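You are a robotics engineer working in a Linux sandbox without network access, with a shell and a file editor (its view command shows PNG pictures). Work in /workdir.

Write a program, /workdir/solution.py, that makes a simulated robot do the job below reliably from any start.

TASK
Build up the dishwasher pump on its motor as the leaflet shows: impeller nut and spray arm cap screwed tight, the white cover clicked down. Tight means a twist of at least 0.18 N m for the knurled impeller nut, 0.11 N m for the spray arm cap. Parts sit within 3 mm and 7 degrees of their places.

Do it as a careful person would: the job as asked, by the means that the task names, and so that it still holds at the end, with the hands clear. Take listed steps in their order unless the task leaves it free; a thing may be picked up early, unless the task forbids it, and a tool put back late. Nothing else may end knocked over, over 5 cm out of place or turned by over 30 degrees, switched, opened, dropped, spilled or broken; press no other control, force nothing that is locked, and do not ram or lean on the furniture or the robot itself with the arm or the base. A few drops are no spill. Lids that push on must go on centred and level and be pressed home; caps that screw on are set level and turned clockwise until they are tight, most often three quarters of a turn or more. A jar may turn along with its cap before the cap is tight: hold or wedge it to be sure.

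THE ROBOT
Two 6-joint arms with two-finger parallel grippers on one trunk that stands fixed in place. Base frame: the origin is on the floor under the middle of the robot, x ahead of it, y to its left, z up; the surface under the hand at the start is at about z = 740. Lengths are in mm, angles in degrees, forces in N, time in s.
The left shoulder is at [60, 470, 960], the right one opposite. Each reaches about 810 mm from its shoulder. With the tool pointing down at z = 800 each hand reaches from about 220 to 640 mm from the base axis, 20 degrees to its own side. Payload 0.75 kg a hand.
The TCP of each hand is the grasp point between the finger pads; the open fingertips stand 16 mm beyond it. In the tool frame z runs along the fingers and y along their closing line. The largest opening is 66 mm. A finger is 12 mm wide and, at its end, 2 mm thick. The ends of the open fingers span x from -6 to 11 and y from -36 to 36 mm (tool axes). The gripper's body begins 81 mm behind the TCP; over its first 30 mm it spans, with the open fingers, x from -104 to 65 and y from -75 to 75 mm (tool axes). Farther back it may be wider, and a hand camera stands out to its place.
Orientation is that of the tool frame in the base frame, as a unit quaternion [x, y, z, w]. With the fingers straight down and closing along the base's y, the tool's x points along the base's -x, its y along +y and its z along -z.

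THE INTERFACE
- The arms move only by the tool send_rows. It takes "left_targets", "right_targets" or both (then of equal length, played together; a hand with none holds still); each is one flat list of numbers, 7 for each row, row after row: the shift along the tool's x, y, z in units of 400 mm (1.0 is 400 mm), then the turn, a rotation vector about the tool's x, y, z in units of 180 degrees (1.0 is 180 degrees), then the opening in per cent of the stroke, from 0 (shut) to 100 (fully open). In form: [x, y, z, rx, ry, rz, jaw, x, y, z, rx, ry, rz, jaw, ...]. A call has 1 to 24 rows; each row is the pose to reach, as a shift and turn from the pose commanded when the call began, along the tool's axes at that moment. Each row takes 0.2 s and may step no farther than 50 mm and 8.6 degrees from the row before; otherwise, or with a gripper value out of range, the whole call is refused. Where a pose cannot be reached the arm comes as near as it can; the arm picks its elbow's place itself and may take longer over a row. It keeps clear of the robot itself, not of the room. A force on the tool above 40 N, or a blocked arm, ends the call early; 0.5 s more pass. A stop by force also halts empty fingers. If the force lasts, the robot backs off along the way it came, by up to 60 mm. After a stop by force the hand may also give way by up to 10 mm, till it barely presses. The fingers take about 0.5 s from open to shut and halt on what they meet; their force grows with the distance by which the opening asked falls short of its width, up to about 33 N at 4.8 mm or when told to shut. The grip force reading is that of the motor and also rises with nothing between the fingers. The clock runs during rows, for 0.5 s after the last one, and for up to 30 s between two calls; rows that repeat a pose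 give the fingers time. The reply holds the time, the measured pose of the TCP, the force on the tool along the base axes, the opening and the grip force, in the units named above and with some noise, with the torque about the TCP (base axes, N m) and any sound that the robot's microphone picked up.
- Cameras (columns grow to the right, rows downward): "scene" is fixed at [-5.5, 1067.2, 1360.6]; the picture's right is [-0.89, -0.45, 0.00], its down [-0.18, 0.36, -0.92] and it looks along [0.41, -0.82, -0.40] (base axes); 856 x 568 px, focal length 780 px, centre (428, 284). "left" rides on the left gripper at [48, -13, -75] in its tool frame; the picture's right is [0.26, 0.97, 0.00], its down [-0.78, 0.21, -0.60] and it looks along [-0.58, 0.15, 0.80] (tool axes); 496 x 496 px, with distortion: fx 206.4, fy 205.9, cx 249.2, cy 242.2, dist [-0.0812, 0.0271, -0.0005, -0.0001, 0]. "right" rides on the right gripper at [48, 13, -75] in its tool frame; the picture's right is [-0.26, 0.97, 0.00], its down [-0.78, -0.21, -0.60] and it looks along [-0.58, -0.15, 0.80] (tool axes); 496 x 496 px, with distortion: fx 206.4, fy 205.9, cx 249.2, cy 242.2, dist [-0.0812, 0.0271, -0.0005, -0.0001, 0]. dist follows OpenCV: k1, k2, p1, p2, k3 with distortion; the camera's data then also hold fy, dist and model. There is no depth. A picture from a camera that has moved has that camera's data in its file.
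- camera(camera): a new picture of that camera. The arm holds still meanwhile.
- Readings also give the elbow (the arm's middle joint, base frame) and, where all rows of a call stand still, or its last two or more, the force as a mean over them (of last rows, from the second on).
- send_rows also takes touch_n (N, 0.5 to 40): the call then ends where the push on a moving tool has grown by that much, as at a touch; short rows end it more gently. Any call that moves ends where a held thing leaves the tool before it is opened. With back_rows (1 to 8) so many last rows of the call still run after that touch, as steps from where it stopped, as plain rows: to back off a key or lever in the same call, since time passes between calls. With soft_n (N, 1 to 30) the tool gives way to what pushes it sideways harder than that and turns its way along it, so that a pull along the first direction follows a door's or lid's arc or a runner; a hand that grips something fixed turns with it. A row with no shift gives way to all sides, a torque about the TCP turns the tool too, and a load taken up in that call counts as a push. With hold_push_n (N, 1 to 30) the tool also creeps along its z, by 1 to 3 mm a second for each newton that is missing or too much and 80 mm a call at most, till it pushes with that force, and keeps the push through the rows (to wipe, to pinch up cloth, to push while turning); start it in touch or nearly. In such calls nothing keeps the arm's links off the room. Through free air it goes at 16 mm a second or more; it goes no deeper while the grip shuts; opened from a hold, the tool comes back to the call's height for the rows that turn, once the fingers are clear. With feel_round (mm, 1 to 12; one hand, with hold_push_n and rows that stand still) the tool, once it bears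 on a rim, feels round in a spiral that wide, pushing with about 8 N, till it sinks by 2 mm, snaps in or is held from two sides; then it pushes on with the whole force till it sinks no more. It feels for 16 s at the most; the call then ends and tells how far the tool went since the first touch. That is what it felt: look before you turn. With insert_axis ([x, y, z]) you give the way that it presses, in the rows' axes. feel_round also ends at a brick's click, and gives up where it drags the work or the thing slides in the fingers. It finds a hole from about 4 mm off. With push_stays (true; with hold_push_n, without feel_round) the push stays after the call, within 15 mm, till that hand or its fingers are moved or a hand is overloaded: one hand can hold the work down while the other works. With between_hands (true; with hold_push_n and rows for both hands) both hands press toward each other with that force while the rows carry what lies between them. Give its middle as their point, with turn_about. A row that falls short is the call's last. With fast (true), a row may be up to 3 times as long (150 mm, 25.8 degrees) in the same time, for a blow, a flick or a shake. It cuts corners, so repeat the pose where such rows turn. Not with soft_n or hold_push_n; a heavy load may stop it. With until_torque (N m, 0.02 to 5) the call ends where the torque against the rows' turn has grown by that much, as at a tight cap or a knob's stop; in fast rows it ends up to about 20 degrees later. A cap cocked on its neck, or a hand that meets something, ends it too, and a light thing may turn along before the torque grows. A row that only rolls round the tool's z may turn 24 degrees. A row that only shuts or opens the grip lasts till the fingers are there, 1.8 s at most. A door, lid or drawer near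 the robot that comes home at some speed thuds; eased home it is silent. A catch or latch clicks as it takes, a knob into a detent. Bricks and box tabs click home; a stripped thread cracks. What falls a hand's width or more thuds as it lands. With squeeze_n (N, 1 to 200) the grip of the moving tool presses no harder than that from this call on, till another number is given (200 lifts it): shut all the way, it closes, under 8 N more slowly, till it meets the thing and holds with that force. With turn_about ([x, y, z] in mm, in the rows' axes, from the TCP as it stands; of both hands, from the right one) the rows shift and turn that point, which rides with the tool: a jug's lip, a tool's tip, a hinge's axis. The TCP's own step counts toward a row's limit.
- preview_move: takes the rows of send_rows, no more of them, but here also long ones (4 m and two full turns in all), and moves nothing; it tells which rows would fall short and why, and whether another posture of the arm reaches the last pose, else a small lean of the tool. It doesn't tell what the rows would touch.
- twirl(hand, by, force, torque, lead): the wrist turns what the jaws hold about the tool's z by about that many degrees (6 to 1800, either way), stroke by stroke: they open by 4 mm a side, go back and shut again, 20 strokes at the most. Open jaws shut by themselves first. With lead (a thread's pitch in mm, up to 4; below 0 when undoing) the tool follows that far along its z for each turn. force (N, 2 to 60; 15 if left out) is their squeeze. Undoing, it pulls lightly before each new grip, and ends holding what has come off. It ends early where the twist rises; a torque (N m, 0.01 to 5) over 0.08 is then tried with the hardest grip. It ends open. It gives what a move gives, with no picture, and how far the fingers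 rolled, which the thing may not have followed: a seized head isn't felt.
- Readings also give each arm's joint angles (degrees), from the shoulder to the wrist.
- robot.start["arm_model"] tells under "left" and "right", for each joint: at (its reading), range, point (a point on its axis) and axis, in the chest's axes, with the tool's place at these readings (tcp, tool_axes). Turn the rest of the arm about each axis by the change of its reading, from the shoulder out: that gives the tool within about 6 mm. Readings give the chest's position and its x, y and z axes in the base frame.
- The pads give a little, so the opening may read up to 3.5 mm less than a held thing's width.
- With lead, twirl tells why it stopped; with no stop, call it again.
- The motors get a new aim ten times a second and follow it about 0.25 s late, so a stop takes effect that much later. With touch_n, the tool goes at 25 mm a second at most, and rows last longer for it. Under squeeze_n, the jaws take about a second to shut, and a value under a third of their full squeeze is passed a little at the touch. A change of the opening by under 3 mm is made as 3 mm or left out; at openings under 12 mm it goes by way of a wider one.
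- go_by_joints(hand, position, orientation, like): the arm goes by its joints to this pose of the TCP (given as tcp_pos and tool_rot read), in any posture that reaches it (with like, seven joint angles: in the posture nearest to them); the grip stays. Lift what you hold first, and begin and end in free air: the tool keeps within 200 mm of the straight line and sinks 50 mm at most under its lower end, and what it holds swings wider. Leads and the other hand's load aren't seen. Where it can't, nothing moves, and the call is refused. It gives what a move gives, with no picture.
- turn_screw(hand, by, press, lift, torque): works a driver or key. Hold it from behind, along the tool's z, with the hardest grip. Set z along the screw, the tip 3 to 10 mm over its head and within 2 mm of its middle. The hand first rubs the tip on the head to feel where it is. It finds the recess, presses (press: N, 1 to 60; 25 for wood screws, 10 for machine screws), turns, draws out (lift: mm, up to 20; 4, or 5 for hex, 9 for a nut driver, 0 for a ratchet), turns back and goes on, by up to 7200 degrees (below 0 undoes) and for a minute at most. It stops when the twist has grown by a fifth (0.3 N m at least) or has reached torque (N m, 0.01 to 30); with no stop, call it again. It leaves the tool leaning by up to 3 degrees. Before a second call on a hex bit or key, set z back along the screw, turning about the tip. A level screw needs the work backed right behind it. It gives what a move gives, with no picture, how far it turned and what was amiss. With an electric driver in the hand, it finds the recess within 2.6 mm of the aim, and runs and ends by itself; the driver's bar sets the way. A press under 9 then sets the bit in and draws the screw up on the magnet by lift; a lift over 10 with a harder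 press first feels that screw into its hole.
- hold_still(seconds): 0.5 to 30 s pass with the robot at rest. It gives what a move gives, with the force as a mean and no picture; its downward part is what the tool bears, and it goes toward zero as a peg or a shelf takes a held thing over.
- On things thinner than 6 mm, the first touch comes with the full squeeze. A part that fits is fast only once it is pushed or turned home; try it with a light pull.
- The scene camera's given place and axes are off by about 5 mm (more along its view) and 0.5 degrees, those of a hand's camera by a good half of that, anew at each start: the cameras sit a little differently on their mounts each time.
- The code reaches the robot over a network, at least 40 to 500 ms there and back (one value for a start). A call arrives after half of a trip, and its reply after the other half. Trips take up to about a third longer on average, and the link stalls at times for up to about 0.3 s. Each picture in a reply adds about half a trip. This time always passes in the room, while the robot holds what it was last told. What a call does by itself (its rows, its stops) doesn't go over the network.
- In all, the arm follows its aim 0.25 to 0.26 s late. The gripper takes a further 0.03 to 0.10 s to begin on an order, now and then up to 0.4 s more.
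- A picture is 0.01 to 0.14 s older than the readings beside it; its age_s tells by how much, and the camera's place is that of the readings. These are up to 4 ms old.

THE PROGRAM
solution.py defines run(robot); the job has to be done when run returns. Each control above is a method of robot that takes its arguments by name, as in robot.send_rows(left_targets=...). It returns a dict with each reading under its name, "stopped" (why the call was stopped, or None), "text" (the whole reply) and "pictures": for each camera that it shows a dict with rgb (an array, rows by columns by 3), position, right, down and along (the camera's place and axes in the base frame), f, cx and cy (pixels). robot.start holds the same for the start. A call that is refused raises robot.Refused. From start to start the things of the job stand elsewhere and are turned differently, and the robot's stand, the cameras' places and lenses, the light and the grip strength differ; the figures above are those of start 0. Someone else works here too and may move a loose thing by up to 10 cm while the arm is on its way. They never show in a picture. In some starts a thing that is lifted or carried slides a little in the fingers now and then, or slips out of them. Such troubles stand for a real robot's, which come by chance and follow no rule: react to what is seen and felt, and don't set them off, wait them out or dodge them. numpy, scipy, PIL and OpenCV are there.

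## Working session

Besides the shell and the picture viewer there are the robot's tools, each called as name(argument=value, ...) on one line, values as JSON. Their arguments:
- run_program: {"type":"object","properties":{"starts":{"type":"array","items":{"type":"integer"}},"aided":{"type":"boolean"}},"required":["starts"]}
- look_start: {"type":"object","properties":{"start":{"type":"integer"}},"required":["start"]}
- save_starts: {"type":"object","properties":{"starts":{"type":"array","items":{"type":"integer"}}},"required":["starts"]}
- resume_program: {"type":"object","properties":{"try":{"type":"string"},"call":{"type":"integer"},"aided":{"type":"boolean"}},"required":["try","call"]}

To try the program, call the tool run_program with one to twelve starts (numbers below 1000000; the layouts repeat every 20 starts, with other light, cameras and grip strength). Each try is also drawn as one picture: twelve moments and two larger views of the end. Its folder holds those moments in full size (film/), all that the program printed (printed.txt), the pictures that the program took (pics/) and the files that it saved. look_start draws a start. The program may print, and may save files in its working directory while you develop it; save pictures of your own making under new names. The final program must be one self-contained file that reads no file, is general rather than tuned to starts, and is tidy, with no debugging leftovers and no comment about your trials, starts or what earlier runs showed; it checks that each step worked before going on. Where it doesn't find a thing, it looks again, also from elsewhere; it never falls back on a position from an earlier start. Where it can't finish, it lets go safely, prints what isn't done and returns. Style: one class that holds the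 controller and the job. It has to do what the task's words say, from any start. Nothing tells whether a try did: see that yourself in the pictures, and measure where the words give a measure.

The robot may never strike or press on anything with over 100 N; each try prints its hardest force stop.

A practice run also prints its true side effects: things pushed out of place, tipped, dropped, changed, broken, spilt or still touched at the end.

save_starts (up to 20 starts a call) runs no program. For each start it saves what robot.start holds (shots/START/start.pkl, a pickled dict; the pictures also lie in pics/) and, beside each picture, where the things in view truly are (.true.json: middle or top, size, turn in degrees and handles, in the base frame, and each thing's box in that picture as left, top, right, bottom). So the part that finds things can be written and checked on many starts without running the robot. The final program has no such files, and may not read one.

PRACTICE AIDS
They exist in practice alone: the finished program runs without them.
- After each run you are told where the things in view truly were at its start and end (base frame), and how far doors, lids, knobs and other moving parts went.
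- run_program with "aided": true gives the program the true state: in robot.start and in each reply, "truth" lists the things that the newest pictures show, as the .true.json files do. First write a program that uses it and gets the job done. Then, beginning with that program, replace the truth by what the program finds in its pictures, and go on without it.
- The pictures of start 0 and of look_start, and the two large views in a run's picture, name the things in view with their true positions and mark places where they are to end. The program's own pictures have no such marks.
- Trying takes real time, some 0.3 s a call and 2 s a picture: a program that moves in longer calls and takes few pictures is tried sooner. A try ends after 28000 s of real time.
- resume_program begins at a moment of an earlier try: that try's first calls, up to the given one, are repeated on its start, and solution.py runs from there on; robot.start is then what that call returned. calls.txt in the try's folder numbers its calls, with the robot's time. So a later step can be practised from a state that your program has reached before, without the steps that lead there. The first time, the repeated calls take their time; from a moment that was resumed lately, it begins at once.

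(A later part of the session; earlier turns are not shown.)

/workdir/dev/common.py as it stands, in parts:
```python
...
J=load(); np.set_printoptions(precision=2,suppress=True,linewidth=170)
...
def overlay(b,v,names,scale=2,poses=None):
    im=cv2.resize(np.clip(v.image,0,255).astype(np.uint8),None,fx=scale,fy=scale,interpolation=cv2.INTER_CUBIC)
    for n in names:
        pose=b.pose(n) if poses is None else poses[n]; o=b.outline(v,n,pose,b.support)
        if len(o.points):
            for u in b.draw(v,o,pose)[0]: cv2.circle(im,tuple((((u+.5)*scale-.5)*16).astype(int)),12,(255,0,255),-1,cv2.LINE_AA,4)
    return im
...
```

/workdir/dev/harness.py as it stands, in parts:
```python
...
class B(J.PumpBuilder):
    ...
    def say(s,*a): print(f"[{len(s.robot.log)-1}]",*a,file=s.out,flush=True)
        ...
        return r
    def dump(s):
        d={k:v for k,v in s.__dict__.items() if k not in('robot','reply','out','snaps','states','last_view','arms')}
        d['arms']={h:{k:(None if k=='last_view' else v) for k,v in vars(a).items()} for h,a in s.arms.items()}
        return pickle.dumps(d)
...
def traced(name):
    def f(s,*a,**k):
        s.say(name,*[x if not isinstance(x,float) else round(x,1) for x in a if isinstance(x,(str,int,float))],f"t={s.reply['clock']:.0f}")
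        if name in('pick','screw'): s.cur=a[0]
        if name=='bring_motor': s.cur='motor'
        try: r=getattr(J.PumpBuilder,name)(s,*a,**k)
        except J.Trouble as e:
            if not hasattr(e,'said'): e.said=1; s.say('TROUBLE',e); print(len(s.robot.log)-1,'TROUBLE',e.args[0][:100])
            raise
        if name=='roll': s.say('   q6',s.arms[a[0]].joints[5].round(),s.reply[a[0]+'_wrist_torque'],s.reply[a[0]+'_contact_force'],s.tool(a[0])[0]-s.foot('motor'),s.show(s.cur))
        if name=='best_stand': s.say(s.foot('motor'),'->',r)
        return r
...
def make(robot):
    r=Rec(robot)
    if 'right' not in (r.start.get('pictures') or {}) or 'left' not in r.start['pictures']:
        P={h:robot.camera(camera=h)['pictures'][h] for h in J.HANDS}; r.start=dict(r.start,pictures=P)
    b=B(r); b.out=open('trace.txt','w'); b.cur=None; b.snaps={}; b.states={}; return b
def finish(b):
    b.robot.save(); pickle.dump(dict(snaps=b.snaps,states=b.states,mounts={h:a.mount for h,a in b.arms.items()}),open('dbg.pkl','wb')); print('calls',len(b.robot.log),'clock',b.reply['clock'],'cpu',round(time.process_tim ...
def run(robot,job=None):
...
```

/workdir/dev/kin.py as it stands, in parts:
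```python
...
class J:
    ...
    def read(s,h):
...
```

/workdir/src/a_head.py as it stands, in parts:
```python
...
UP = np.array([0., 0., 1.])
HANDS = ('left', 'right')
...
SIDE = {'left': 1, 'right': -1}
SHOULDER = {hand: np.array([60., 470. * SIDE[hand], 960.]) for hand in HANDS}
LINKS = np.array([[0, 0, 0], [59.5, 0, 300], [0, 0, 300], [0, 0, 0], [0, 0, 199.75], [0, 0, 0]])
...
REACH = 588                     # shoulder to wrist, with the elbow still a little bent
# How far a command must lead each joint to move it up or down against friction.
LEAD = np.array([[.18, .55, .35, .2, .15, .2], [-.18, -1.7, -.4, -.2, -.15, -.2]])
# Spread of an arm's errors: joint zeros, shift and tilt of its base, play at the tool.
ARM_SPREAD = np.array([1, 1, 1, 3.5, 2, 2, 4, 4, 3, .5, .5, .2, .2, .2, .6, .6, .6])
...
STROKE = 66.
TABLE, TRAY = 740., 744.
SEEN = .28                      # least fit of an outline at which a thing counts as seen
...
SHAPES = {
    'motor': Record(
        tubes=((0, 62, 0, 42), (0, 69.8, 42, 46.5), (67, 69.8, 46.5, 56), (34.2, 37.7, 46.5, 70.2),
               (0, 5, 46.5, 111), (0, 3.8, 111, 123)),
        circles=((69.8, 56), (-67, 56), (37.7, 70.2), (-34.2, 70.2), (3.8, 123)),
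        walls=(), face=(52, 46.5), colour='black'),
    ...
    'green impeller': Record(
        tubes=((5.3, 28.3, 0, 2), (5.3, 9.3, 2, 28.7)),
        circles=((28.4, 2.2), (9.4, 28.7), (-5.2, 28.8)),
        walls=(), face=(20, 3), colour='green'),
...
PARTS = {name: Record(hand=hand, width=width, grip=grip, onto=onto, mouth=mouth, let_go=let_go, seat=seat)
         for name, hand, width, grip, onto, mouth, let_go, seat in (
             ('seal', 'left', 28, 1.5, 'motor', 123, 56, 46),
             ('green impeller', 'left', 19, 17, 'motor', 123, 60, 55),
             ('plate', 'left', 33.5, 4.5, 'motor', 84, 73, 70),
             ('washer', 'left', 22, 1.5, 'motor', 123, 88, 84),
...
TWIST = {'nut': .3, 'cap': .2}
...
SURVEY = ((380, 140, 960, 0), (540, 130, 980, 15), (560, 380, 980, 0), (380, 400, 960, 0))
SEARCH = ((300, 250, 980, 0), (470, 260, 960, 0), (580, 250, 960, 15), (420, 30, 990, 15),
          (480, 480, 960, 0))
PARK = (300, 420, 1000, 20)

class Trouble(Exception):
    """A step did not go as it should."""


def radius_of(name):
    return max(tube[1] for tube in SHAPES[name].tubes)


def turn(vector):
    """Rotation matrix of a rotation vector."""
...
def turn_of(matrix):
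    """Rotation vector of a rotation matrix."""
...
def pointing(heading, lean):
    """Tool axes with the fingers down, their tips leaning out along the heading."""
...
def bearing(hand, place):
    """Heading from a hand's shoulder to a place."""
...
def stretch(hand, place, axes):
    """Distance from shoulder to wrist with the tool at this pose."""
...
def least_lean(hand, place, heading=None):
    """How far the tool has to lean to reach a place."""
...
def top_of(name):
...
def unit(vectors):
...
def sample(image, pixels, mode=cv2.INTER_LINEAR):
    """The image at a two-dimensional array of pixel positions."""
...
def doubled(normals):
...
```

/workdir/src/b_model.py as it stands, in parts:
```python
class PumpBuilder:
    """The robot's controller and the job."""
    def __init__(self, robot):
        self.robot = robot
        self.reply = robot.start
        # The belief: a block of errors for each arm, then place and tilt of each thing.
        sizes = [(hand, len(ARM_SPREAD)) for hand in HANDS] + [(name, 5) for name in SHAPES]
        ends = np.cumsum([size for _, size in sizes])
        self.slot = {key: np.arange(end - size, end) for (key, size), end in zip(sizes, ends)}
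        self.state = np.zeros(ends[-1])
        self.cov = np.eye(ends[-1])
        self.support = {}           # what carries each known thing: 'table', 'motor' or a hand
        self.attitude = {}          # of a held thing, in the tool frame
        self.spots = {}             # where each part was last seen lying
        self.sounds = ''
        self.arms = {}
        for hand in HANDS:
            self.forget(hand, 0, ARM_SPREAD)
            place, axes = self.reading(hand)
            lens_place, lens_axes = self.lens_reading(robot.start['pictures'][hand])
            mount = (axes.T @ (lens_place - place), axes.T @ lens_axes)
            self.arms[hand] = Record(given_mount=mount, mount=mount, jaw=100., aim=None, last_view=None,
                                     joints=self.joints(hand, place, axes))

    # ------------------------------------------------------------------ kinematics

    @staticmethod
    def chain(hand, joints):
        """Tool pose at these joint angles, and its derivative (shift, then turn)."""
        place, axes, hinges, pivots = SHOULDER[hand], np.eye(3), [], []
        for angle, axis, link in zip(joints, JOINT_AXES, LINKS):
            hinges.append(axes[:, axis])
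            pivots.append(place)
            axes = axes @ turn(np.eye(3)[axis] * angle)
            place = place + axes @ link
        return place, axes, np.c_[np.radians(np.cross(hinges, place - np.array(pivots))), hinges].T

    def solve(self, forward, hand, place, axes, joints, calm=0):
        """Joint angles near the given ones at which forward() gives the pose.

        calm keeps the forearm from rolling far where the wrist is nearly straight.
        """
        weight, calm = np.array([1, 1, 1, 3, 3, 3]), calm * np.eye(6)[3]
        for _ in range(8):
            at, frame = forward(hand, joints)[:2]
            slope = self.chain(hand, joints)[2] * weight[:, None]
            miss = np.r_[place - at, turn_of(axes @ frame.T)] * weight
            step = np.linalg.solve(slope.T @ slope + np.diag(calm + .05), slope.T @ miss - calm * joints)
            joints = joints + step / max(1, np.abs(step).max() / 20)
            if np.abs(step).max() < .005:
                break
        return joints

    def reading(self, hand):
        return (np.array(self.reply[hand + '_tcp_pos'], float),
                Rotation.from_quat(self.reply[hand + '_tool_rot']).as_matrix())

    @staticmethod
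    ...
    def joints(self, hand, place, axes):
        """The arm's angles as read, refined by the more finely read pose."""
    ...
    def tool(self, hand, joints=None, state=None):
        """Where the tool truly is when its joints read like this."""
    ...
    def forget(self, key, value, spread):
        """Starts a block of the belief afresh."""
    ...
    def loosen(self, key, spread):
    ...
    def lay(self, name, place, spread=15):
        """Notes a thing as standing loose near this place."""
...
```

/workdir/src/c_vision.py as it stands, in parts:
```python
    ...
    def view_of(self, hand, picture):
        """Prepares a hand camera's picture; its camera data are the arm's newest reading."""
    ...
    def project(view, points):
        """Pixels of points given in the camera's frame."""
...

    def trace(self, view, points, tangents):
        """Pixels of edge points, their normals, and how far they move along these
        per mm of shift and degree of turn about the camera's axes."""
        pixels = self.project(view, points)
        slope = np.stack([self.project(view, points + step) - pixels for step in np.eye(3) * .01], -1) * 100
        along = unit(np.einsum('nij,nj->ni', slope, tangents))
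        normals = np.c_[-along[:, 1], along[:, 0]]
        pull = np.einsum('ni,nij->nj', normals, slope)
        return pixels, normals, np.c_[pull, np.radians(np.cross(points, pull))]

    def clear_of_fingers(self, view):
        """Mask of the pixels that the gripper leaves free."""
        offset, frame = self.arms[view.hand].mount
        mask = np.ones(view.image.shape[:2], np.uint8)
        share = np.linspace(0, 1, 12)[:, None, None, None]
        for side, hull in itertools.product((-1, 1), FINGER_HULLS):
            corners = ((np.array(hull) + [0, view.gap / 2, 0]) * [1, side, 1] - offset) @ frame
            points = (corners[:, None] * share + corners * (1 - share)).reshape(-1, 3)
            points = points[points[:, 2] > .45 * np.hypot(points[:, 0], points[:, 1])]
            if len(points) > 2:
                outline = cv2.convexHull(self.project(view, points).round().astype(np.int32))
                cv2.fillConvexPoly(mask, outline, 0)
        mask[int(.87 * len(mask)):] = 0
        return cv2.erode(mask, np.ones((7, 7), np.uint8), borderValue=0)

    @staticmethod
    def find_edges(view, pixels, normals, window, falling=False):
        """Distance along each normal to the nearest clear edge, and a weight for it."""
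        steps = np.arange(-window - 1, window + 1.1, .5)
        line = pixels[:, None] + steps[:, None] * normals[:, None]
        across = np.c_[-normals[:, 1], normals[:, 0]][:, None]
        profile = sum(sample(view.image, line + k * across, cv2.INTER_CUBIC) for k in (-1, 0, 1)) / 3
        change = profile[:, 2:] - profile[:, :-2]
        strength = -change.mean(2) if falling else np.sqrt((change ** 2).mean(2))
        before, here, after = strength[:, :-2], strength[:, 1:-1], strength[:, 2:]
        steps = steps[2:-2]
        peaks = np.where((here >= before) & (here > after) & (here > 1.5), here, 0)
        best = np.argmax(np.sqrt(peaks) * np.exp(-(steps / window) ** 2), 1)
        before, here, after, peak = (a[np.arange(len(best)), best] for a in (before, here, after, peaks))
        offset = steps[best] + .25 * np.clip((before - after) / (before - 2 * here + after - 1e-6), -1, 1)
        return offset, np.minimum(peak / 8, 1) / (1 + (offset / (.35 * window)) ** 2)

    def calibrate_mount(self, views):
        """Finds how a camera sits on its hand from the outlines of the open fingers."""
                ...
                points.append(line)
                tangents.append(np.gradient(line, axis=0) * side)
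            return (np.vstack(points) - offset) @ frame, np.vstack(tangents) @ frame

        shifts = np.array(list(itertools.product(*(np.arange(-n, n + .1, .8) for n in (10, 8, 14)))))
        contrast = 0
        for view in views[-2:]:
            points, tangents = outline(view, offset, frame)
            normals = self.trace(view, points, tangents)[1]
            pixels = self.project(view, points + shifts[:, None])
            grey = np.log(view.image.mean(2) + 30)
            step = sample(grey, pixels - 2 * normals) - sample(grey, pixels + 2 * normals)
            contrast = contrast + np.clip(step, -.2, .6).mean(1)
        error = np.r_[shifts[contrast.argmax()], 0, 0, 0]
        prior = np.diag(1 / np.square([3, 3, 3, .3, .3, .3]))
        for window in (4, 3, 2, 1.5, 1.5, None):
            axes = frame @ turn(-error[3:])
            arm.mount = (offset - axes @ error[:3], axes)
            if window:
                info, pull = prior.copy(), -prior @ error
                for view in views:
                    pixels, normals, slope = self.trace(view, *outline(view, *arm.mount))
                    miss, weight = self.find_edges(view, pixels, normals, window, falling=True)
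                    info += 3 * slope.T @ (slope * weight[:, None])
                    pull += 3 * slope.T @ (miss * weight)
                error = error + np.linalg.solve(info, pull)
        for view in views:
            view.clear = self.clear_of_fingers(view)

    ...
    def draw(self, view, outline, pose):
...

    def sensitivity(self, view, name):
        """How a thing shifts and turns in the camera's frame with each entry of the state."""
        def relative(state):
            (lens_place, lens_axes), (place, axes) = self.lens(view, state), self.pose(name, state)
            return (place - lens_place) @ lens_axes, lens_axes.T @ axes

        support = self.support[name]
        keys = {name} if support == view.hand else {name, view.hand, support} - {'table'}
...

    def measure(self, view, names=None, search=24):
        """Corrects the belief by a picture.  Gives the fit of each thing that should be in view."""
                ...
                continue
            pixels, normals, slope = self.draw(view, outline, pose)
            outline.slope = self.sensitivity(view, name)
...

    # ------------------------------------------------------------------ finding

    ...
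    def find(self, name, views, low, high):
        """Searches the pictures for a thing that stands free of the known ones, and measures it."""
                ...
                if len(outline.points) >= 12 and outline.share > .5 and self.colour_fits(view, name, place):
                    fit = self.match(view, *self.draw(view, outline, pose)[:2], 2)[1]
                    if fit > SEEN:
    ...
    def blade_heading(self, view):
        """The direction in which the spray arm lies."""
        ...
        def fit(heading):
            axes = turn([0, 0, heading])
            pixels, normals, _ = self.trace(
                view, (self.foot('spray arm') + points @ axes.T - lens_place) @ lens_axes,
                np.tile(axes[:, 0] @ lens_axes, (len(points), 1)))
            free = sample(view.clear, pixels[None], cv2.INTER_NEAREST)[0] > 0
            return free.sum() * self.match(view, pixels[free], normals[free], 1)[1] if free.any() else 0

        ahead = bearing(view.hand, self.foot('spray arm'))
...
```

View /workdir/tmp/s.png

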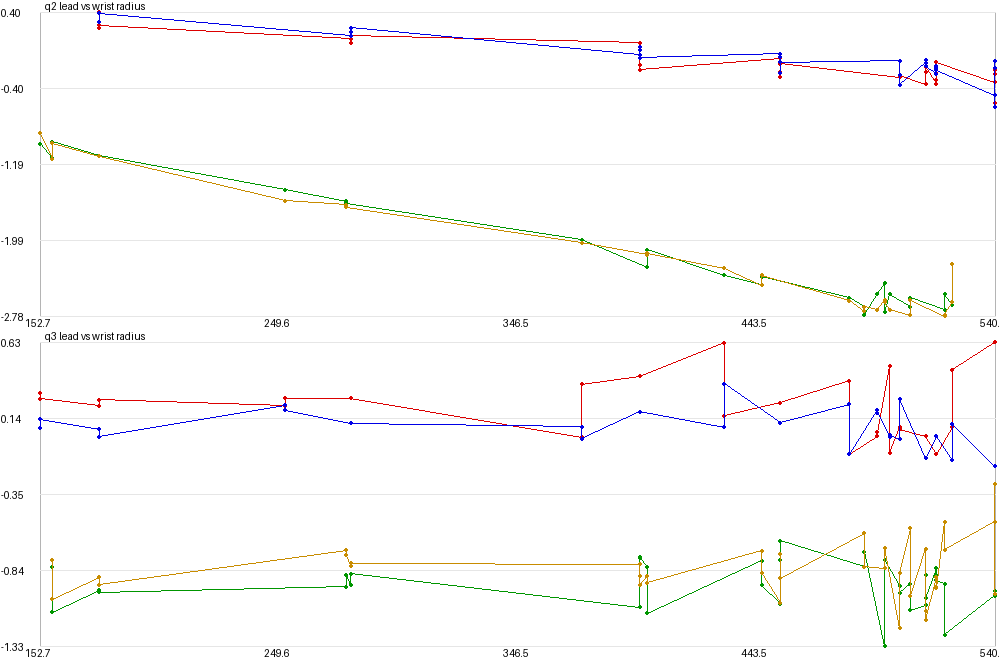

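```bash
cd /workdir
python - <<'E'
import re
p='/workdir/src/a_head.py'; t=open(p).read()
t=t.replace('''# How far a command must lead each joint to move it up or down against friction.
LEAD = np.array([[.18, .55, .35, .2, .15, .2], [-.18, -1.7, -.4, -.2, -.15, -.2]])
''','''# How far a command must lead each joint to move it backward and forward against friction.
LEAD = np.array([[-.17, -.3, -.88, -.17, -.22, -.15], [.17, .55, .1, .17, .2, .15]])
LEAD_PER_MM = np.outer([-.00467, -.00172], np.eye(6)[1])        # grows with the wrist's reach
LEAST_STEP = np.array([.04, .08, .1, .1, .1, .2])               # a joint rests through smaller ones
LEARNING = np.array([.2, .5, .2, .15, .15, .1])                 # how fast the leads adapt
''')
t=t.replace("tubes=((5.3, 28.3, 0, 2), (5.3, 9.3, 2, 28.7)),\n        circles=((28.4, 2.2)","tubes=((5.3, 28.8, 0, 2), (5.3, 9.3, 2, 28.7)),\n        circles=((29, 2.2)")
t=t.replace('''class Trouble(Exception):
    """A step did not go as it should."""
''','''class Trouble(Exception):
    """A step did not go as it should; lost names a thing whose place is now in doubt."""

    def __init__(self, message, lost=None):
        super().__init__(message)
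        self.lost = lost
''')
open(p,'w').write(t)
p='/workdir/src/b_model.py'; t=open(p).read()
t=t.replace("jaw=100., aim=None, last_view=None,\n                                     joints=","jaw=100., last_view=None,\n                                     trim=np.zeros((2, 6)), joints=")
open(p,'w').write(t)
p='/workdir/src/c_vision.py'; t=open(p).read()
a=t.index('    def trace('); b=t.index('    def clear_of_fingers')
t=t[:a]+'''    def trace(self, view, points, tangents):
        """Edge points in the picture: their pixels and normals, and how they move (in all, and
        along the normals) per mm of shift and degree of turn about the camera's axes."""
        pixels = self.project(view, points)
        shift = np.stack([self.project(view, points + step) - pixels for step in np.eye(3) * .01], -1) * 100
        along = unit(np.einsum('nij,nj->ni', shift, tangents))
        normals = np.c_[-along[:, 1], along[:, 0]]
        motion = np.dstack([shift, np.radians(np.cross(points[:, None], shift))])
        return Record(pixels=pixels, normals=normals, motion=motion,
                      slope=np.einsum('ni,nij->nj', normals, motion))

'''+t[b:]
t=t.replace('''    def find_edges(view, pixels, normals, window, falling=False):
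        """Distance along each normal to the nearest clear edge, and a weight for it."""
''','''    def find_edges(view, drawn, window, falling=False):
        """Distance along each normal to the nearest clear edge, and a weight for it."""
        pixels, normals = drawn.pixels, drawn.normals
''')
t=t.replace("self.trace(view, points, tangents)[1]","self.trace(view, points, tangents).normals")
t=t.replace('''                    pixels, normals, slope = self.trace(view, *outline(view, *arm.mount))
                    miss, weight = self.find_edges(view, pixels, normals, window, falling=True)
                    info += 3 * slope.T @ (slope * weight[:, None])
                    pull += 3 * slope.T @ (miss * weight)
''','''                    drawn = self.trace(view, *outline(view, *arm.mount))
                    miss, weight = self.find_edges(view, drawn, window, falling=True)
                    info += 3 * drawn.slope.T @ (drawn.slope * weight[:, None])
                    pull += 3 * drawn.slope.T @ (miss * weight)
''')
a=t.index('    @staticmethod\n    def match('); b=t.index('    def sensitivity')
t=t[:a]+'''    @staticmethod
    def agreement(view, pixels, normals):
        """How well the picture's edges run along each outline, from 0 to 1."""
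        return (sample(view.field, pixels) * doubled(normals)).sum(2).mean(1)

    def match(self, view, drawn, cov, limit):
        """The likely change of pose that best lays an outline on the picture's edges, and its fit.

        The search covers the three ways in which the outline is least certain, up to limit pixels.
        """
        few = slice(None, None, len(drawn.pixels) // 120 + 1)
        motion = drawn.motion[few]
        root = np.linalg.cholesky(cov + 1e-6 * np.eye(6))
        _, sizes, ways = np.linalg.svd(motion.reshape(-1, 6) @ root / np.sqrt(len(motion)), False)
        spans = np.minimum(2.7 * sizes[:3] + [1, 1, 0], limit)
        pace = max(.6, np.cbrt(np.prod(np.maximum(spans, 1)) / 2000))
        grid = np.stack(np.meshgrid(*(pace * np.arange(-n, n + 1) for n in spans // pace)), -1).reshape(-1, 3)
        far = ((grid / spans) ** 2).sum(1)
        changes = (grid[far <= 1] / sizes[:3]) @ ways[:3] @ root.T
        fits = self.agreement(view, drawn.pixels[few] + np.tensordot(changes, motion, (1, 2)), drawn.normals[few])
        best = np.argmax(fits - .05 * far[far <= 1])
        return changes[best], fits[best]

'''+t[b:]
a=t.index('            pixels, normals, slope = self.draw(view, outline, pose)'); b=t.index('    # ------------------------------------------------------------------ finding')
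t=t[:a]+'''            drawn = self.draw(view, outline, pose)
            outline.slope = self.sensitivity(view, name)
            change, fits[name] = self.match(view, drawn, outline.slope @ self.cov @ outline.slope.T, search)
            if fits[name] > SEEN:
                outline.miss = drawn.slope @ change
                used[name] = outline
        start, prior = self.state.copy(), np.linalg.inv(self.cov)
        info = prior
        for window in (None, 3, 2, 1.5, 1.5) if used else ():
            info, pull = prior.copy(), prior @ (start - self.state)
            for name, outline in used.items():
                drawn = self.draw(view, outline, self.pose(name))
                if window:
                    miss, weight = self.find_edges(view, drawn, window)
                else:
                    miss, weight = outline.miss, np.full(len(outline.miss), .5)
                weight = weight * min(1, 40 / len(weight)) / .4 ** 2
                # Blur makes a thing look a little larger or smaller; that swelling is solved away.
                slope = np.c_[drawn.slope, np.ones(len(miss)), miss]
                sums = slope.T @ (slope * weight[:, None])
                sums -= np.outer(sums[6], sums[6]) / (sums[6, 6] + 1 / .25 ** 2)
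                info += outline.slope.T @ sums[:6, :6] @ outline.slope
                pull += outline.slope.T @ sums[:6, 7]
            self.state = self.state + np.linalg.solve(info, pull)
        self.cov = np.linalg.inv(info)
        for name, outline in used.items():
            drawn = self.draw(view, outline, self.pose(name))
            fits[name] = self.agreement(view, drawn.pixels[None], drawn.normals)[0]
        return fits

'''+t[b:]
t=t.replace("fit = self.match(view, *self.draw(view, outline, pose)[:2], 2)[1]","fit = self.match(view, self.draw(view, outline, pose), np.diag([1, 1, 1, 0, 0, 0]), 2)[1]")
t=t.replace('''            pixels, normals, _ = self.trace(
                view, (self.foot('spray arm') + points @ axes.T - lens_place) @ lens_axes,
                np.tile(axes[:, 0] @ lens_axes, (len(points), 1)))
            free = sample(view.clear, pixels[None], cv2.INTER_NEAREST)[0] > 0
            return free.sum() * self.match(view, pixels[free], normals[free], 1)[1] if free.any() else 0
''','''            drawn = self.trace(view, (self.foot('spray arm') + points @ axes.T - lens_place) @ lens_axes,
                               np.tile(axes[:, 0] @ lens_axes, (len(points), 1)))
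            free = sample(view.clear, drawn.pixels[None], cv2.INTER_NEAREST)[0]
            return self.agreement(view, drawn.pixels[None], drawn.normals * free[:, None])[0]
''')
open(p,'w').write(t)
p='/workdir/dev/common.py'; t=open(p).read()
t=t.replace("b.draw(v,o,pose)[0]","b.draw(v,o,pose).pixels"); open(p,'w').write(t)
E
cat > src/d_motion.py <<'E'
    # ------------------------------------------------------------------ moving

    def call(self, control, **arguments):
        """Runs one control of the robot and takes in its readings.  Gives the reason for a stop."""
        try:
            self.reply = getattr(self.robot, control)(**arguments)
        except self.robot.Refused as refusal:
            raise Trouble(f'a move was refused: {refusal}') from refusal
        self.sounds += ' '.join(line for line in self.reply['text'].splitlines() if 'heard' in line)
        for hand, arm in self.arms.items():
            arm.joints = self.joints(hand, *self.reading(hand))
        return self.reply['stopped']

    def drive(self, hand, joints, touching=False):
        """Takes an arm to these angles, leading each joint by its friction.

        What the joints miss by in free air corrects the leads.
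        """
        arm, sign = self.arms[hand], -SIDE[hand]
        place, axes, _ = self.chain(hand, joints)
        reach = np.hypot(*(place - axes @ LINKS[4] - SHOULDER[hand])[:2])
        backward, forward = LEAD + LEAD_PER_MM * reach + arm.trim
        way = np.clip((joints - arm.joints) / LEAST_STEP, -1, 1)
        aim = joints + (forward + backward) / 2 + way * (forward - backward) / 2
        place, axes, _ = self.chain(hand, aim)
        stopped = self.call('go_by_joints', hand=hand, position=place.tolist(),
                            orientation=Rotation.from_matrix(axes).as_quat().tolist(),
                            like=np.insert(aim * [sign, 1, 1, sign, 1, sign], 2, 0).tolist())
        if stopped:
            raise Trouble(stopped)
        if not touching:
            miss = np.clip(joints - arm.joints, -.5, .5) * [way == -1, way == 1]
            arm.trim = np.clip(arm.trim + LEARNING * miss, -.8, .8)

    def relax(self, hand):
        """Lets an arm rest where it has got to, pressing on nothing."""
        self.drive(hand, self.arms[hand].joints)

    def move(self, hand, place, axes, step=120, touching=False):
        """Takes the tool along a straight line to a pose."""
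        start, frame = self.tool(hand)
        swing = turn_of(frame.T @ axes)
        count = int(max(np.linalg.norm(place - start) / step, np.linalg.norm(swing) / 30)) + 1
        for share in np.arange(1, count + 1) / count:
            self.drive(hand, self.solve(self.tool, hand, start + share * (place - start),
                                        frame @ turn(share * swing), self.arms[hand].joints, calm=.06), touching)

    def send(self, hand, rolls, **options):
        """Sends rows that only roll the tool and work its jaws.  Gives the reason for a stop."""
        rows = [float(x) for roll in rolls for x in (0, 0, 0, 0, 0, roll / 180, self.arms[hand].jaw)]
        return self.call('send_rows', **{hand + '_targets': rows}, **options)

    def set_jaws(self, hand, gap, **options):
        jaw = float(np.clip(100 * gap / STROKE, 0, 100))
        if jaw != self.arms[hand].jaw or options:
            self.arms[hand].jaw = jaw
            self.send(hand, [0, 0], **options)

    def gap(self, hand):
        return self.reply[hand + '_finger_gap']

    def held(self, hand):
        return next((name for name, support in self.support.items() if support == hand), None)

    def safe_height(self, hand):
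        """Height at which the tool, with what it holds, passes over everything."""
        held = self.held(hand)
        hang = max(18, self.tool(hand)[0][2] - self.foot(held)[2] if held else 0)
        tops = [self.foot(name)[2] + top_of(name) for name in self.support if name != held]
        return max(tops + [TABLE + top_of('motor')]) + hang + 24

    def above(self, hand, place, axes):
        """A pose raised to a safe height, and drawn in if it is out of reach there."""
        place = np.r_[place[:2], max(place[2], self.safe_height(hand))]
        while stretch(hand, place, axes) > REACH + 6:
            place[:2] += 2 * unit(SHOULDER[hand][:2] - place[:2])
        return place, axes

    def rise(self, hand):
        if self.tool(hand)[0][2] < self.safe_height(hand) - 5:
            self.move(hand, *self.above(hand, *self.tool(hand)), step=50)

    def travel(self, hand, place, axes):
        """Goes up, across and down to a pose; an empty hand opens wide on the way."""
        self.rise(hand)
        if not self.held(hand):
            self.set_jaws(hand, STROKE)
        if place[2] < self.safe_height(hand) - 5:
            self.move(hand, *self.above(hand, place, axes))
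        self.move(hand, place, axes)

    def station(self, hand, x, y, z, lean):
        place = np.array([x, y * SIDE[hand], z], float)
        self.travel(hand, place, pointing(bearing(hand, place), lean))

    def take_turn(self, hand):
        """Parks the other hand, if it is not parked yet."""
        other = HANDS[hand == 'left']
        if np.linalg.norm(self.tool(other)[0] - np.multiply(PARK[:3], [1, SIDE[other], 1])) > 60:
            self.station(other, *PARK)

    # ------------------------------------------------------------------ looking

    def picture(self, hand):
        return self.view_of(hand, self.robot.camera(camera=hand)['pictures'][hand])

    def doubt(self, name, slack):
        """Allows that a thing has shifted by about so many mm, in the ways that it can."""
        ways = {'table': (1, 1, 0, 0, 0), 'motor': (.7, .7, 1, 1, 1)}.get(self.support[name], (1, .4, 1, .7, 2))
        self.loosen(name, slack * np.array(ways))

    def check(self, view, slack):
        """Whether a picture shows these things, each within about so many mm of its believed place."""
        for name in slack:
            self.doubt(name, slack[name])
        fits = self.measure(view)
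        return all(fits.get(name, 0) > SEEN for name in slack)

    def region(self, name):
        """The corners of the part of the table on which a thing can be."""
        if name == 'motor':
            return (230, -230), (730, 230)
        return ((200, -180), (780, 560)) if PARTS[name].hand == 'left' else ((200, -600), (780, 180))

    def survey(self):
        """Looks over the table with both hands and finds the motor and the parts."""
        for hand in reversed(HANDS):
            views = []
            for station in SURVEY:
                self.station(hand, *station)
                views.append(self.picture(hand))
            self.station(hand, *PARK)
            self.calibrate_mount(views)
            names = [name for name in PARTS if PARTS[name].hand == hand] + ['motor'] * ('motor' not in self.support)
            for name in sorted(names, key=lambda n: (SHAPES[n].colour in ('pale', 'black'), -radius_of(n))):
                self.find(name, views, *self.region(name))
            for view in views:
                self.measure(view)
        self.spots = {name: self.foot(name) for name in self.support if name in PARTS}

    def search(self, hand, name):
        """Finds a thing that is not where it was, looking from more and more places."""
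        near = self.foot(name) if name in self.support else self.spots.get(name)
        self.support.pop(name, None)
        stack = {other: self.support.pop(other) for other in list(self.support) if self.support[other] == name}
        stations = list(SURVEY + SEARCH)
        if near is not None:
            x, y = near[0], near[1] * SIDE[hand]
            stations.sort(key=lambda station: np.hypot(station[0] - x, station[1] - y))
            place = np.r_[near[:2], 990]
            stations.insert(0, (x, y, 990, least_lean(hand, place)))
        views = []
        try:
            for station in stations:
                self.station(hand, *station)
                views.append(self.picture(hand))
                self.measure(views[-1])
                if self.find(name, views[-3:], *self.region(name)):
                    return
            raise Trouble(f'the {name} is nowhere to be seen')
        finally:
            if name in self.support:
                self.support.update(stack)

E
cat > src/e_job.py <<'E'
    # ------------------------------------------------------------------ gripping

    @staticmethod
    def grip_pose(foot, tip_height, heading, lean, aside=0):
        """Tool pose with an upright thing between the pads, and the fingertips this high over its foot."""
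        axes = pointing(heading, lean)
        rise = tip_height + 3.8 * np.cos(np.radians(lean)) + 5 * np.sin(np.radians(lean))
        return foot + rise * UP - axes @ [3, aside, 13], axes

    def close_on(self, hand, name, tip_height, width, heading, lean, squeeze, aside=0):
        """Comes down over a thing, keeping an eye on it, and shuts the fingers."""
        def pose(above):
            return self.grip_pose(self.foot(name), tip_height + above, heading, lean, aside)

        clear = top_of(name) - tip_height
        self.travel(hand, *pose(clear + 45))
        if not self.check(self.picture(hand), {name: 4}):
            raise Trouble(f'the {name} is not where it was', name)
        self.set_jaws(hand, width + 20)
        self.move(hand, *pose(clear + 8), step=25)
        if not self.check(self.picture(hand), {name: 1}):
            raise Trouble(f'the {name} is not where it was', name)
        self.move(hand, *pose(5), step=12)
        for _ in range(3):
            self.move(hand, *pose(0), touching=True)
            if np.abs(self.tool(hand)[0] - pose(0)[0]).max() < 1.2:
                break
        self.set_jaws(hand, 0, squeeze_n=squeeze)
        if not max(width - 5, 1.2) < self.gap(hand) < width + 2.5:
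            raise Trouble(f'the fingers did not close on the {name}', name)

    def pick(self, name):
        part, hand = PARTS[name], PARTS[name].hand
        foot, aside = self.foot(name), 0
        heading = bearing(hand, foot)
        if name == 'filter':
            aside = SHAPES[name].face[0]
        if name == 'spray arm':
            place = foot + 150 * UP
            self.travel(hand, place, pointing(heading, least_lean(hand, place)))
            view = self.picture(hand)
            if not self.check(view, {name: 4}):
                raise Trouble(f'the {name} is not where it was', name)
            heading = self.blade_heading(view)
        over_motor = np.r_[self.foot('motor')[:2], self.stack_top() + part.grip + 28]
        lean = max(least_lean(hand, over_motor), least_lean(hand, foot + (part.grip + 50) * UP, heading))
        self.close_on(hand, name, part.grip, part.width, heading, lean, 20, aside)
        origin, frame = self.tool(hand)
        level = turn([0, 0, heading])
        offset = (self.foot(name) - origin) @ frame
        offset[1] = aside
        self.spots[name] = self.foot(name)
        self.support[name], self.attitude[name] = hand, frame.T @ level
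        self.forget(name, [*(frame @ offset @ level), 0, 0], [1, .6, 1, .7, 1.5])
        self.move(hand, origin + 35 * UP, frame, step=20, touching=True)
        self.watch_held(name, 1)

    def watch_held(self, name, slack, motor_slack=None):
        """Measures how a part sits in the fingers and, if asked, where it is to go."""
        hand = self.support[name]
        if self.gap(hand) < max(PARTS[name].width - 6, 1):
            raise Trouble(f'the {name} slipped out', name)
        view = self.picture(hand)
        self.doubt(name, slack)
        if motor_slack:
            self.doubt('motor', motor_slack)
        fits = self.measure(view)
        if fits.get(name, 0) < SEEN and not self.check(view, {name: 5}):
            raise Trouble(f'the {name} sits askew in the fingers', name)
        if motor_slack and max(fits.get(other, 0) for other in ('motor', PARTS[name].onto)) < SEEN:
            raise Trouble('the motor is not where it was', 'motor')

    def carrying_pose(self, name, foot, axes=None):
        """Tool pose at which a held part has its foot at this place and, given no axes, stands upright."""
        hand = self.support[name]
        (origin, frame), (place, own) = self.tool(hand), self.pose(name)
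        offset = (place - origin) @ frame
        if axes is None:
            axis = own[:, 2] @ frame
            ahead = unit(np.cross([0, 1, 0], axis))
            level = turn([0, 0, bearing(hand, foot)])
            for lean in range(7):
                axes = level @ turn([0, -lean, 0]) @ np.array([ahead, np.cross(axis, ahead), axis])
                if stretch(hand, foot - axes @ offset, axes) <= REACH + 8:
                    break
            else:
                raise Trouble(f'the {name} cannot be brought there as it sits in the fingers', name)
        return foot - axes @ offset, axes

    def let_go(self, hand, spread=10):
        """Opens the fingers a little and lifts them clear."""
        self.relax(hand)
        self.set_jaws(hand, self.gap(hand) + spread + 3)
        place, axes = self.tool(hand)
        self.move(hand, place + 8 * UP, axes, touching=True)
        self.move(hand, np.r_[place[:2], max(place[2] + 20, self.stack_top() + 35)], axes, step=30)

    # ------------------------------------------------------------------ the motor

    def stack_top(self):
        return max(self.foot(name)[2] + top_of(name) for name in self.support
                   if 'motor' in (name, self.support[name]))

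    def best_stand(self):
        """Where between the trays both hands get at the motor best, one of them upright."""
        here = self.foot('motor')
        spots = np.array(list(self.spots.values()))

        def cost(place):
            leans = [least_lean(hand, place + 205 * UP) for hand in HANDS]
            way = np.linalg.norm(place - here)
            return max(max(leans), 8) + 10 * min(leans) + (way > 0) * (5 + .03 * way)

        front = min(np.sort(spots[:, 0])[1] - 20, here[0])
        places = [np.array([x, here[1] + y, TABLE]) for x in np.arange(front, here[0], 10) for y in range(-24, 25, 8)]
        return min([here] + [p for p in places if np.linalg.norm(spots - p, axis=1).min() > 130], key=cost)

    def bring_motor(self):
        """Slides the motor, held by its shaft, to where the hands can work on it."""
        goal = self.best_stand()
        for _ in range(8):
            here = self.foot('motor')
            way = goal - here
            if np.linalg.norm(way) < 8:
                return
            hand = min(HANDS, key=lambda h: np.linalg.norm(here + way / 2 - SHOULDER[h]))
            self.take_turn(hand)
            height = max([64] + [PARTS[n].seat + top_of(n) + 3 for n in PARTS if self.support.get(n) == 'motor'])
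            self.close_on(hand, 'motor', height, 10, bearing(hand, here), least_lean(hand, here + 130 * UP), 200)
            way = way / np.ceil(np.linalg.norm(way) / 80)
            place, axes = self.tool(hand)
            self.move(hand, place + way * (1 + 6 / np.linalg.norm(way)), axes, step=10, touching=True)
            self.lay('motor', here + self.tool(hand)[0] - place, 5)
            self.let_go(hand, 20)
        raise Trouble('the motor does not come along', 'motor')

    # ------------------------------------------------------------------ fitting

    def place_for(self, name, height):
        return np.r_[self.foot(PARTS[name].onto)[:2], TABLE + height]

    def lower(self, name, height, axes=None):
        """Moves a held part over its place, with its foot this high.  Gives what it then misses by."""
        self.move(self.support[name], *self.carrying_pose(name, self.place_for(name, height), axes),
                  step=15, touching=axes is not None)
        self.watch_held(name, .6, .3)
        return self.foot(name) - self.place_for(name, height)

    def insert(self, name):
        """Carries the held part to the motor and down over the shaft or tower."""
        part, hand = PARTS[name], PARTS[name].hand
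        top = self.stack_top() - TABLE
        self.travel(hand, *self.carrying_pose(name, self.place_for(name, top + 20)))
        self.watch_held(name, 2.5, 4)
        if part.mouth < top - 10:
            self.lower(name, top + 5)
        heights = sorted({max(part.mouth - depth, part.let_go) for depth in (2, 7, 16, 99)}, reverse=True)
        for _ in range(4):
            self.lower(name, part.mouth + 9)
            for _ in range(3):
                if np.hypot(*self.lower(name, part.mouth + 3)[:2]) < 1:
                    break
            axes = self.carrying_pose(name, self.place_for(name, part.mouth))[1]
            if all(any(self.lower(name, height, axes)[2] < 2.2 for _ in range(2)) for height in heights):
                return
        raise Trouble(f'the {name} does not go on', name)

    def set_on_motor(self, name, height):
        self.support[name] = 'motor'
        self.forget(name, [0, 0, height, 0, 0], [.5, .5, .5, .3, .3])

    def check_seat(self, hand, name, height):
        """Makes sure that a part sits this high on the motor."""
        self.set_on_motor(name, height)
        self.set_jaws(hand, STROKE)
        if not self.check(self.picture(hand), {'motor': 1.5, name: 1.5}):
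            raise Trouble(f'the {name} is not on its seat', name)
        miss = self.foot(name) - self.foot('motor') - height * UP
        if np.linalg.norm(miss) > 3:
            raise Trouble(f'the {name} is not on its seat', name)

    def click_down(self, name):
        """Presses the held cover home."""
        hand = self.support[name]
        place, axes = self.tool(hand)
        for depth in range(4, 25, 3):
            self.move(hand, place - depth * UP, axes, touching=True)
            if 'snap' in self.sounds:
                return
            if self.reply[hand + '_contact_force'][2] > 33:
                break
        raise Trouble(f'the {name} does not click', name)

    def screw(self, name):
        """Turns a part that rests on its thread, stroke by stroke, till it is tight."""
        part = PARTS[name]
        hand = min(HANDS, key=lambda h: np.linalg.norm(self.foot('motor') - SHOULDER[h]))
        arm, stops = self.arms[hand], 0
        self.take_turn(hand)
        heading = bearing(hand, self.foot('motor'))

        def pose(above):
            foot = np.r_[self.foot(part.onto)[:2], self.foot(name)[2]]
            return foot + (part.grip + 17 + above) * UP, pointing(heading + 140, 0)

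        self.travel(hand, pose(40)[0], pointing(heading, 0))
        self.check(self.picture(hand), {'motor': 3, name: 1})
        self.set_jaws(hand, part.width + 18)
        for _ in range(20):
            self.drive(hand, np.r_[arm.joints[:5], -140])
            self.move(hand, *pose(14))
            if not self.check(self.picture(hand), {'motor': 1, name: 1}):
                raise Trouble(f'the {name} is not on its thread', name)
            self.move(hand, *pose(5))
            self.move(hand, *pose(0), touching=True)
            self.set_jaws(hand, 0, squeeze_n=200 if stops else 25)
            if abs(self.gap(hand) - part.width + 1) > 4:
                raise Trouble(f'the fingers did not close on the {name}', name)
            start = arm.joints[5]
            stopped = self.send(hand, np.arange(1, 25) * (5 if stops else 12), hold_push_n=3, until_torque=TWIST[name])
            turned = arm.joints[5] - start
            self.relax(hand)
            self.set_jaws(hand, part.width + 18)
            self.move(hand, pose(22)[0], self.tool(hand)[1], touching=True)
            stops = stops + 1 if stopped and 'torque' in stopped else 0
            if stops > 1 and turned < 40:
                self.rise(hand)
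                self.drive(hand, np.r_[arm.joints[:5], 0])
                return self.check_seat(hand, name, part.seat)
        raise Trouble(f'the {name} does not get tight', name)

    def fit(self, name):
        part, hand = PARTS[name], PARTS[name].hand
        self.take_turn(hand)
        self.pick(name)
        self.sounds = ''
        self.insert(name)
        if name == 'cover':
            self.click_down(name)
        height = part.let_go if name in TWIST else part.seat
        self.set_on_motor(name, height)
        self.let_go(hand)
        self.check_seat(hand, name, height)
        if name in TWIST:
            self.screw(name)

    def run(self):
        self.survey()
        self.bring_motor()
        for name in PARTS:
            self.fit(name)
        for hand in HANDS:
            self.station(hand, *PARK)


def run(robot):
    PumpBuilder(robot).run()
E
python - <<'E'
p='/workdir/dev/harness.py'; t=open(p).read()
t=t.replace("""        if name=='roll': s.say(""","""        if name=='lower': s.say('   miss',r)
        if name=='roll': s.say(""")
t=t.replace("    def dump(s):","""    def send(s,hand,rolls,**k):
        q=s.arms[hand].joints[5]; r=super().send(hand,rolls,**k)
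        if 'until_torque' in k: s.say('   stroke',round(s.arms[hand].joints[5]-q),'T',s.reply[hand+'_wrist_torque'],'F',s.reply[hand+'_contact_force'],s.tool(hand)[0]-s.foot('motor'),'gap',s.gap(hand))
        elif k: s.say('   shut',s.gap(hand),'tool miss',s.tool(hand)[0]-s.goal,'F',s.reply[hand+'_contact_force'])
        return r
    def move(s,hand,place,axes,**k):
        s.goal=place; super().move(hand,place,axes,**k); s.misses.append((len(s.robot.log)-1,hand,k,(s.tool(hand)[0]-place)@J.turn([0,0,J.bearing(hand,place)]),s.arms[hand].trim.copy(),J.stretch(hand,place,axes)))
    def dump(s):""")
t=t.replace("'last_view','arms')","'last_view','arms','misses')").replace("b.snaps={};","b.snaps={}; b.misses=[];").replace("dict(snaps=b.snaps,","dict(snaps=b.snaps,misses=b.misses,")
open(p,'w').write(t)
E
echo "import sys; sys.path.insert(0,'/workdir/dev'); from harness import run" > solution.py; export OMP_NUM_THREADS=1; cat dev/t3.py; time python dev/t3.py 2>&1 | tail -30
```

```text
from common import *
ORDER={'left':['green impeller','blue impeller','plate','filter','motor','washer','seal','nut'],'right':['lower ring','upper ring','cover','spray arm','cap']}
def run(s):
    b,V,G=survey(s); t0=time.time(); msg=''
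    for h in J.HANDS:
        W=[v for v in V if v.hand==h]
        for n in ORDER[h]:
            lo,hi=((250,-200),(720,200)) if n=='motor' else ((200,-50),(780,560)) if h=='left' else ((200,-600),(780,50))
            ok=b.find(n,W,lo,hi)
            if not ok: msg+=f' MISSING {n}'
        for v in W: b.measure(v)
    E={n:min((b.foot(n)-g[:3] for g in G[n]),key=np.linalg.norm) for n in b.support}
    print(s,round(time.time()-t0,1),msg,' '.join(f"{n[:3]} {e[0]:.0f},{e[1]:.0f},{e[2]:.0f}" for n,e in E.items()))
    return b,V,G
if __name__=='__main__':
    for s in range(20,30):
        b,V,G=run(s)
        for h in J.HANDS: print('    ',b.state[b.slot[h]][:11])
20 11.1  gre 3,2,-2 blu 2,1,-0 pla 2,2,0 fil 2,2,0 mot 1,1,-0 was 2,1,1 sea 1,1,1 nut 2,1,-0 low 2,1,1 upp 2,1,-0 cov 2,1,1 spr 2,1,0 cap 1,1,-0
     [-1.58 -0.8  -0.59  4.26 -0.79  2.14 -2.86 -0.36  1.3   0.41  1.17]
     [-0.25  0.06 -0.18  0.55  0.89 -0.35  3.46  1.47  0.21  0.04  0.05]
21 11.2  gre -1,-6,0 blu -1,-8,-1 pla 1,-6,0 fil 1,-8,2 mot -3,-9,-0 was -1,-7,-1 sea -2,-6,0 nut -0,-9,-1 low -0,-4,1 upp 1,-2,1 cov 1,-3,2 spr 2,-2,0 cap 1,-3,-2
     [-0.69 -0.17  0.33 -0.27 -1.19  3.37  0.15  0.12  5.31 -0.03  0.37]
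     [ 0.81  1.13 -0.44 -2.83 -0.16 -2.42 -0.06  0.51  3.76 -0.37 -0.42]
22 11.4  gre -1,-0,1 blu -1,-1,0 pla 0,-0,1 fil -1,-2,1 mot -2,-2,-0 was -1,-0,0 sea -1,-0,0 nut -1,-1,1 low -3,-2,-0 upp -3,-1,-0 cov -2,-3,1 spr -3,-2,-0 cap -3,-2,-1
     [ 0.21  0.23 -0.29 -1.94 -0.55 -0.78 -1.74  3.44  1.6  -0.19  0.08]
     [-1.42  0.09 -0.35  3.72  1.96  0.89  1.65 -3.24  0.4   0.36  0.12]
23 10.6  gre 1,3,-0 blu 1,4,0 pla 0,3,1 fil 0,4,1 mot 2,3,-0 was 2,3,0 sea 1,3,0 nut 1,4,1 low 2,3,1 upp 2,3,2 cov 3,3,2 spr 3,3,1 cap 2,3,0
     [-0.68  0.08  0.38  3.04 -0.95 -1.35 -0.93 -0.23  2.89  0.29 -0.15]
     [-0.39 -0.02 -0.52  1.76  0.22  0.98  1.06  0.45 -1.64  0.18  0.06]
24 10.3  gre 2,-5,-1 blu 3,-6,-1 pla 3,-4,-0 fil 2,-6,2 mot 1,-7,0 was 2,-6,-1 sea 2,-5,-1 nut 3,-7,-0 low 2,-3,-0 upp 2,-4,0 cov 2,-4,1 spr 1,-3,-0 cap 3,-3,-1
     [ 0.07 -0.44  0.58 -1.64 -1.56  0.7  -0.57  0.49  3.24  0.03  0.25]
     [-0.3   0.2  -0.51  0.01  0.38  1.63  0.4  -0.24 -1.8   0.23  0.09]
25 10.1  gre 1,2,-0 blu 1,1,-1 pla 2,2,0 fil 1,1,0 mot -0,1,-0 was 1,1,0 sea 0,2,-1 nut 1,1,0 low -1,1,0 upp -0,0,1 cov 0,1,1 spr -1,1,0 cap 0,1,-1
     [-0.98 -0.34 -0.16  2.5  -1.03  0.55 -1.96  0.86  2.61  0.3   0.64]
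     [-0.56 -0.02 -0.13  1.64  0.91 -2.68  2.43 -0.14 -1.54  0.2   0.08]
26 11.1  gre 6,1,-0 blu 7,1,-0 pla 6,2,1 fil 6,2,1 mot 7,1,-0 was 7,1,-0 sea 6,1,-0 nut 7,1,0 low 7,1,0 upp 7,1,1 cov 8,1,1 spr 8,2,0 cap 8,1,-1
     [-1.34 -0.25 -0.53  4.12 -1.51  2.37 -1.43 -0.75  1.76  0.25  0.59]
     [ 0.82  0.32 -0.85 -2.17 -0.77  0.2   1.66  1.29 -4.    0.23 -0.03]
27 10.7  gre 3,-4,-1 blu 3,-4,0 pla 5,-2,0 fil 4,-4,0 mot 1,-5,-0 was 2,-3,-0 sea 2,-2,-1 nut 3,-5,1 low -1,-2,1 upp -1,-2,1 cov -1,-4,1 spr -3,-3,-1 cap -1,-2,0
     [-0.82 -0.16 -0.5   1.2  -1.22  1.89 -2.03 -1.11 -0.29  0.1   0.32]
     [-0.31 -0.11 -0.12 -1.42  2.1  -0.66  2.42  2.17 -2.68  0.25  0.14]
28 10.6  gre 6,-1,0 blu 7,-1,-0 pla 7,-0,1 fil 7,-1,0 mot 5,-1,-0 was 6,-1,1 sea 6,-1,0 nut 7,-1,1 low 5,-2,-0 upp 5,-2,0 cov 6,-2,1 spr 4,-2,-0 cap 5,-1,-1
     [ 0.44  0.06 -0.33 -2.18 -1.35  1.21  0.1   3.8   3.01 -0.1   0.27]
     [-1.51  0.04 -0.52  4.1  -0.39  1.11 -0.03 -4.1  -0.95  0.26  0.13]
29 10.3  gre -2,2,-1 blu -2,2,-1 pla -2,3,-0 fil -2,3,1 mot -2,2,-0 was -2,2,-0 sea -3,2,2 nut -1,3,-0 low -1,2,0 upp -2,3,1 cov -2,2,2 spr -2,2,0 cap -2,2,0
     [-1.81  0.05 -0.21  6.08  0.24  0.01 -1.18 -2.57  1.96  0.37  0.28]
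     [ 0.49  0.15 -1.   -1.58  2.42  4.25  1.9   3.17 -1.04  0.05  0.4 ]
real	1m57.061s
user	1m58.579s
sys	0m4.004s
```

run_program(starts=[8], aided=true)

```text
start 8: the program ran to its end; ended at 200 s after 210 calls; force stops 0; side effects: none; picture: runs/022_start8/film.png
truly, at the start (base frame, mm): dishwasher pump motor middle [372.0, 11.0, 801.0], turned -97.0 degrees; shaft seal middle [321.0, 179.0, 748.0], turned -92.0 degrees; green drain impeller middle [391.0, 270.0, 758.0], turned -63.0 degrees; pump plate middle [366.0, 398.0, 750.0], turned -50.0 degrees; brass washer middle [391.0, 177.0, 748.0], turned -92.0 degrees; blue wash impeller middle [476.0, 205.0, 754.0], turned -92.0 degrees; mesh filter middle [510.0, 354.0, 766.0], turned -92.0 degrees; red bearing ring middle [373.0, -165.0, 748.0], turned -91.0 degrees; red bearing ring middle [322.0, -278.0, 748.0], turned 25.0 degrees; spray arm middle [399.0, -351.0, 753.0], turned -1.0 degrees; knurled impeller nut middle [556.0, 203.0, 750.0], turned -92.0 degrees; pump cover middle [482.0, -208.0, 795.0], turned -91.0 degrees; spray arm cap middle [292.0, -204.0, 757.0], turned -91.0 degrees; spray arm tray middle [401.0, -266.0, 746.0], turned -91.0 degrees; wide pump tray middle [439.0, 291.0, 746.0], turned -92.0 degrees; pump leaflet middle [720.0, -2.0, 873.0], turned -90.0 degrees
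truly, at the end (base frame, mm): dishwasher pump motor middle [372.0, 11.0, 801.0], turned -97.0 degrees; pump plate middle [372.0, 12.0, 816.0], turned -92.0 degrees; brass washer middle [372.0, 12.0, 828.0], turned -100.0 degrees; blue wash impeller middle [476.0, 205.0, 754.0], turned -92.0 degrees; mesh filter middle [510.0, 354.0, 766.0], turned -92.0 degrees; red bearing ring middle [373.0, -165.0, 748.0], turned -91.0 degrees; red bearing ring middle [322.0, -278.0, 748.0], turned 25.0 degrees; spray arm middle [399.0, -351.0, 753.0], turned -1.0 degrees; knurled impeller nut middle [556.0, 203.0, 750.0], turned -92.0 degrees; pump cover middle [482.0, -208.0, 795.0], turned -91.0 degrees; spray arm cap middle [292.0, -204.0, 757.0], turned -91.0 degrees; spray arm tray middle [401.0, -266.0, 746.0], turned -91.0 degrees; wide pump tray middle [439.0, 291.0, 746.0], turned -92.0 degrees; pump leaflet middle [720.0, -2.0, 873.0], turned -90.0 degrees; ginger tin middle [385.0, -735.0, 778.0], turned -95.0 degrees; nutmeg tin middle [465.0, -735.0, 778.0], turned -84.0 degrees
210 TROUBLE the washer is not on its seat
calls 211 clock 199.7 cpu 15
```

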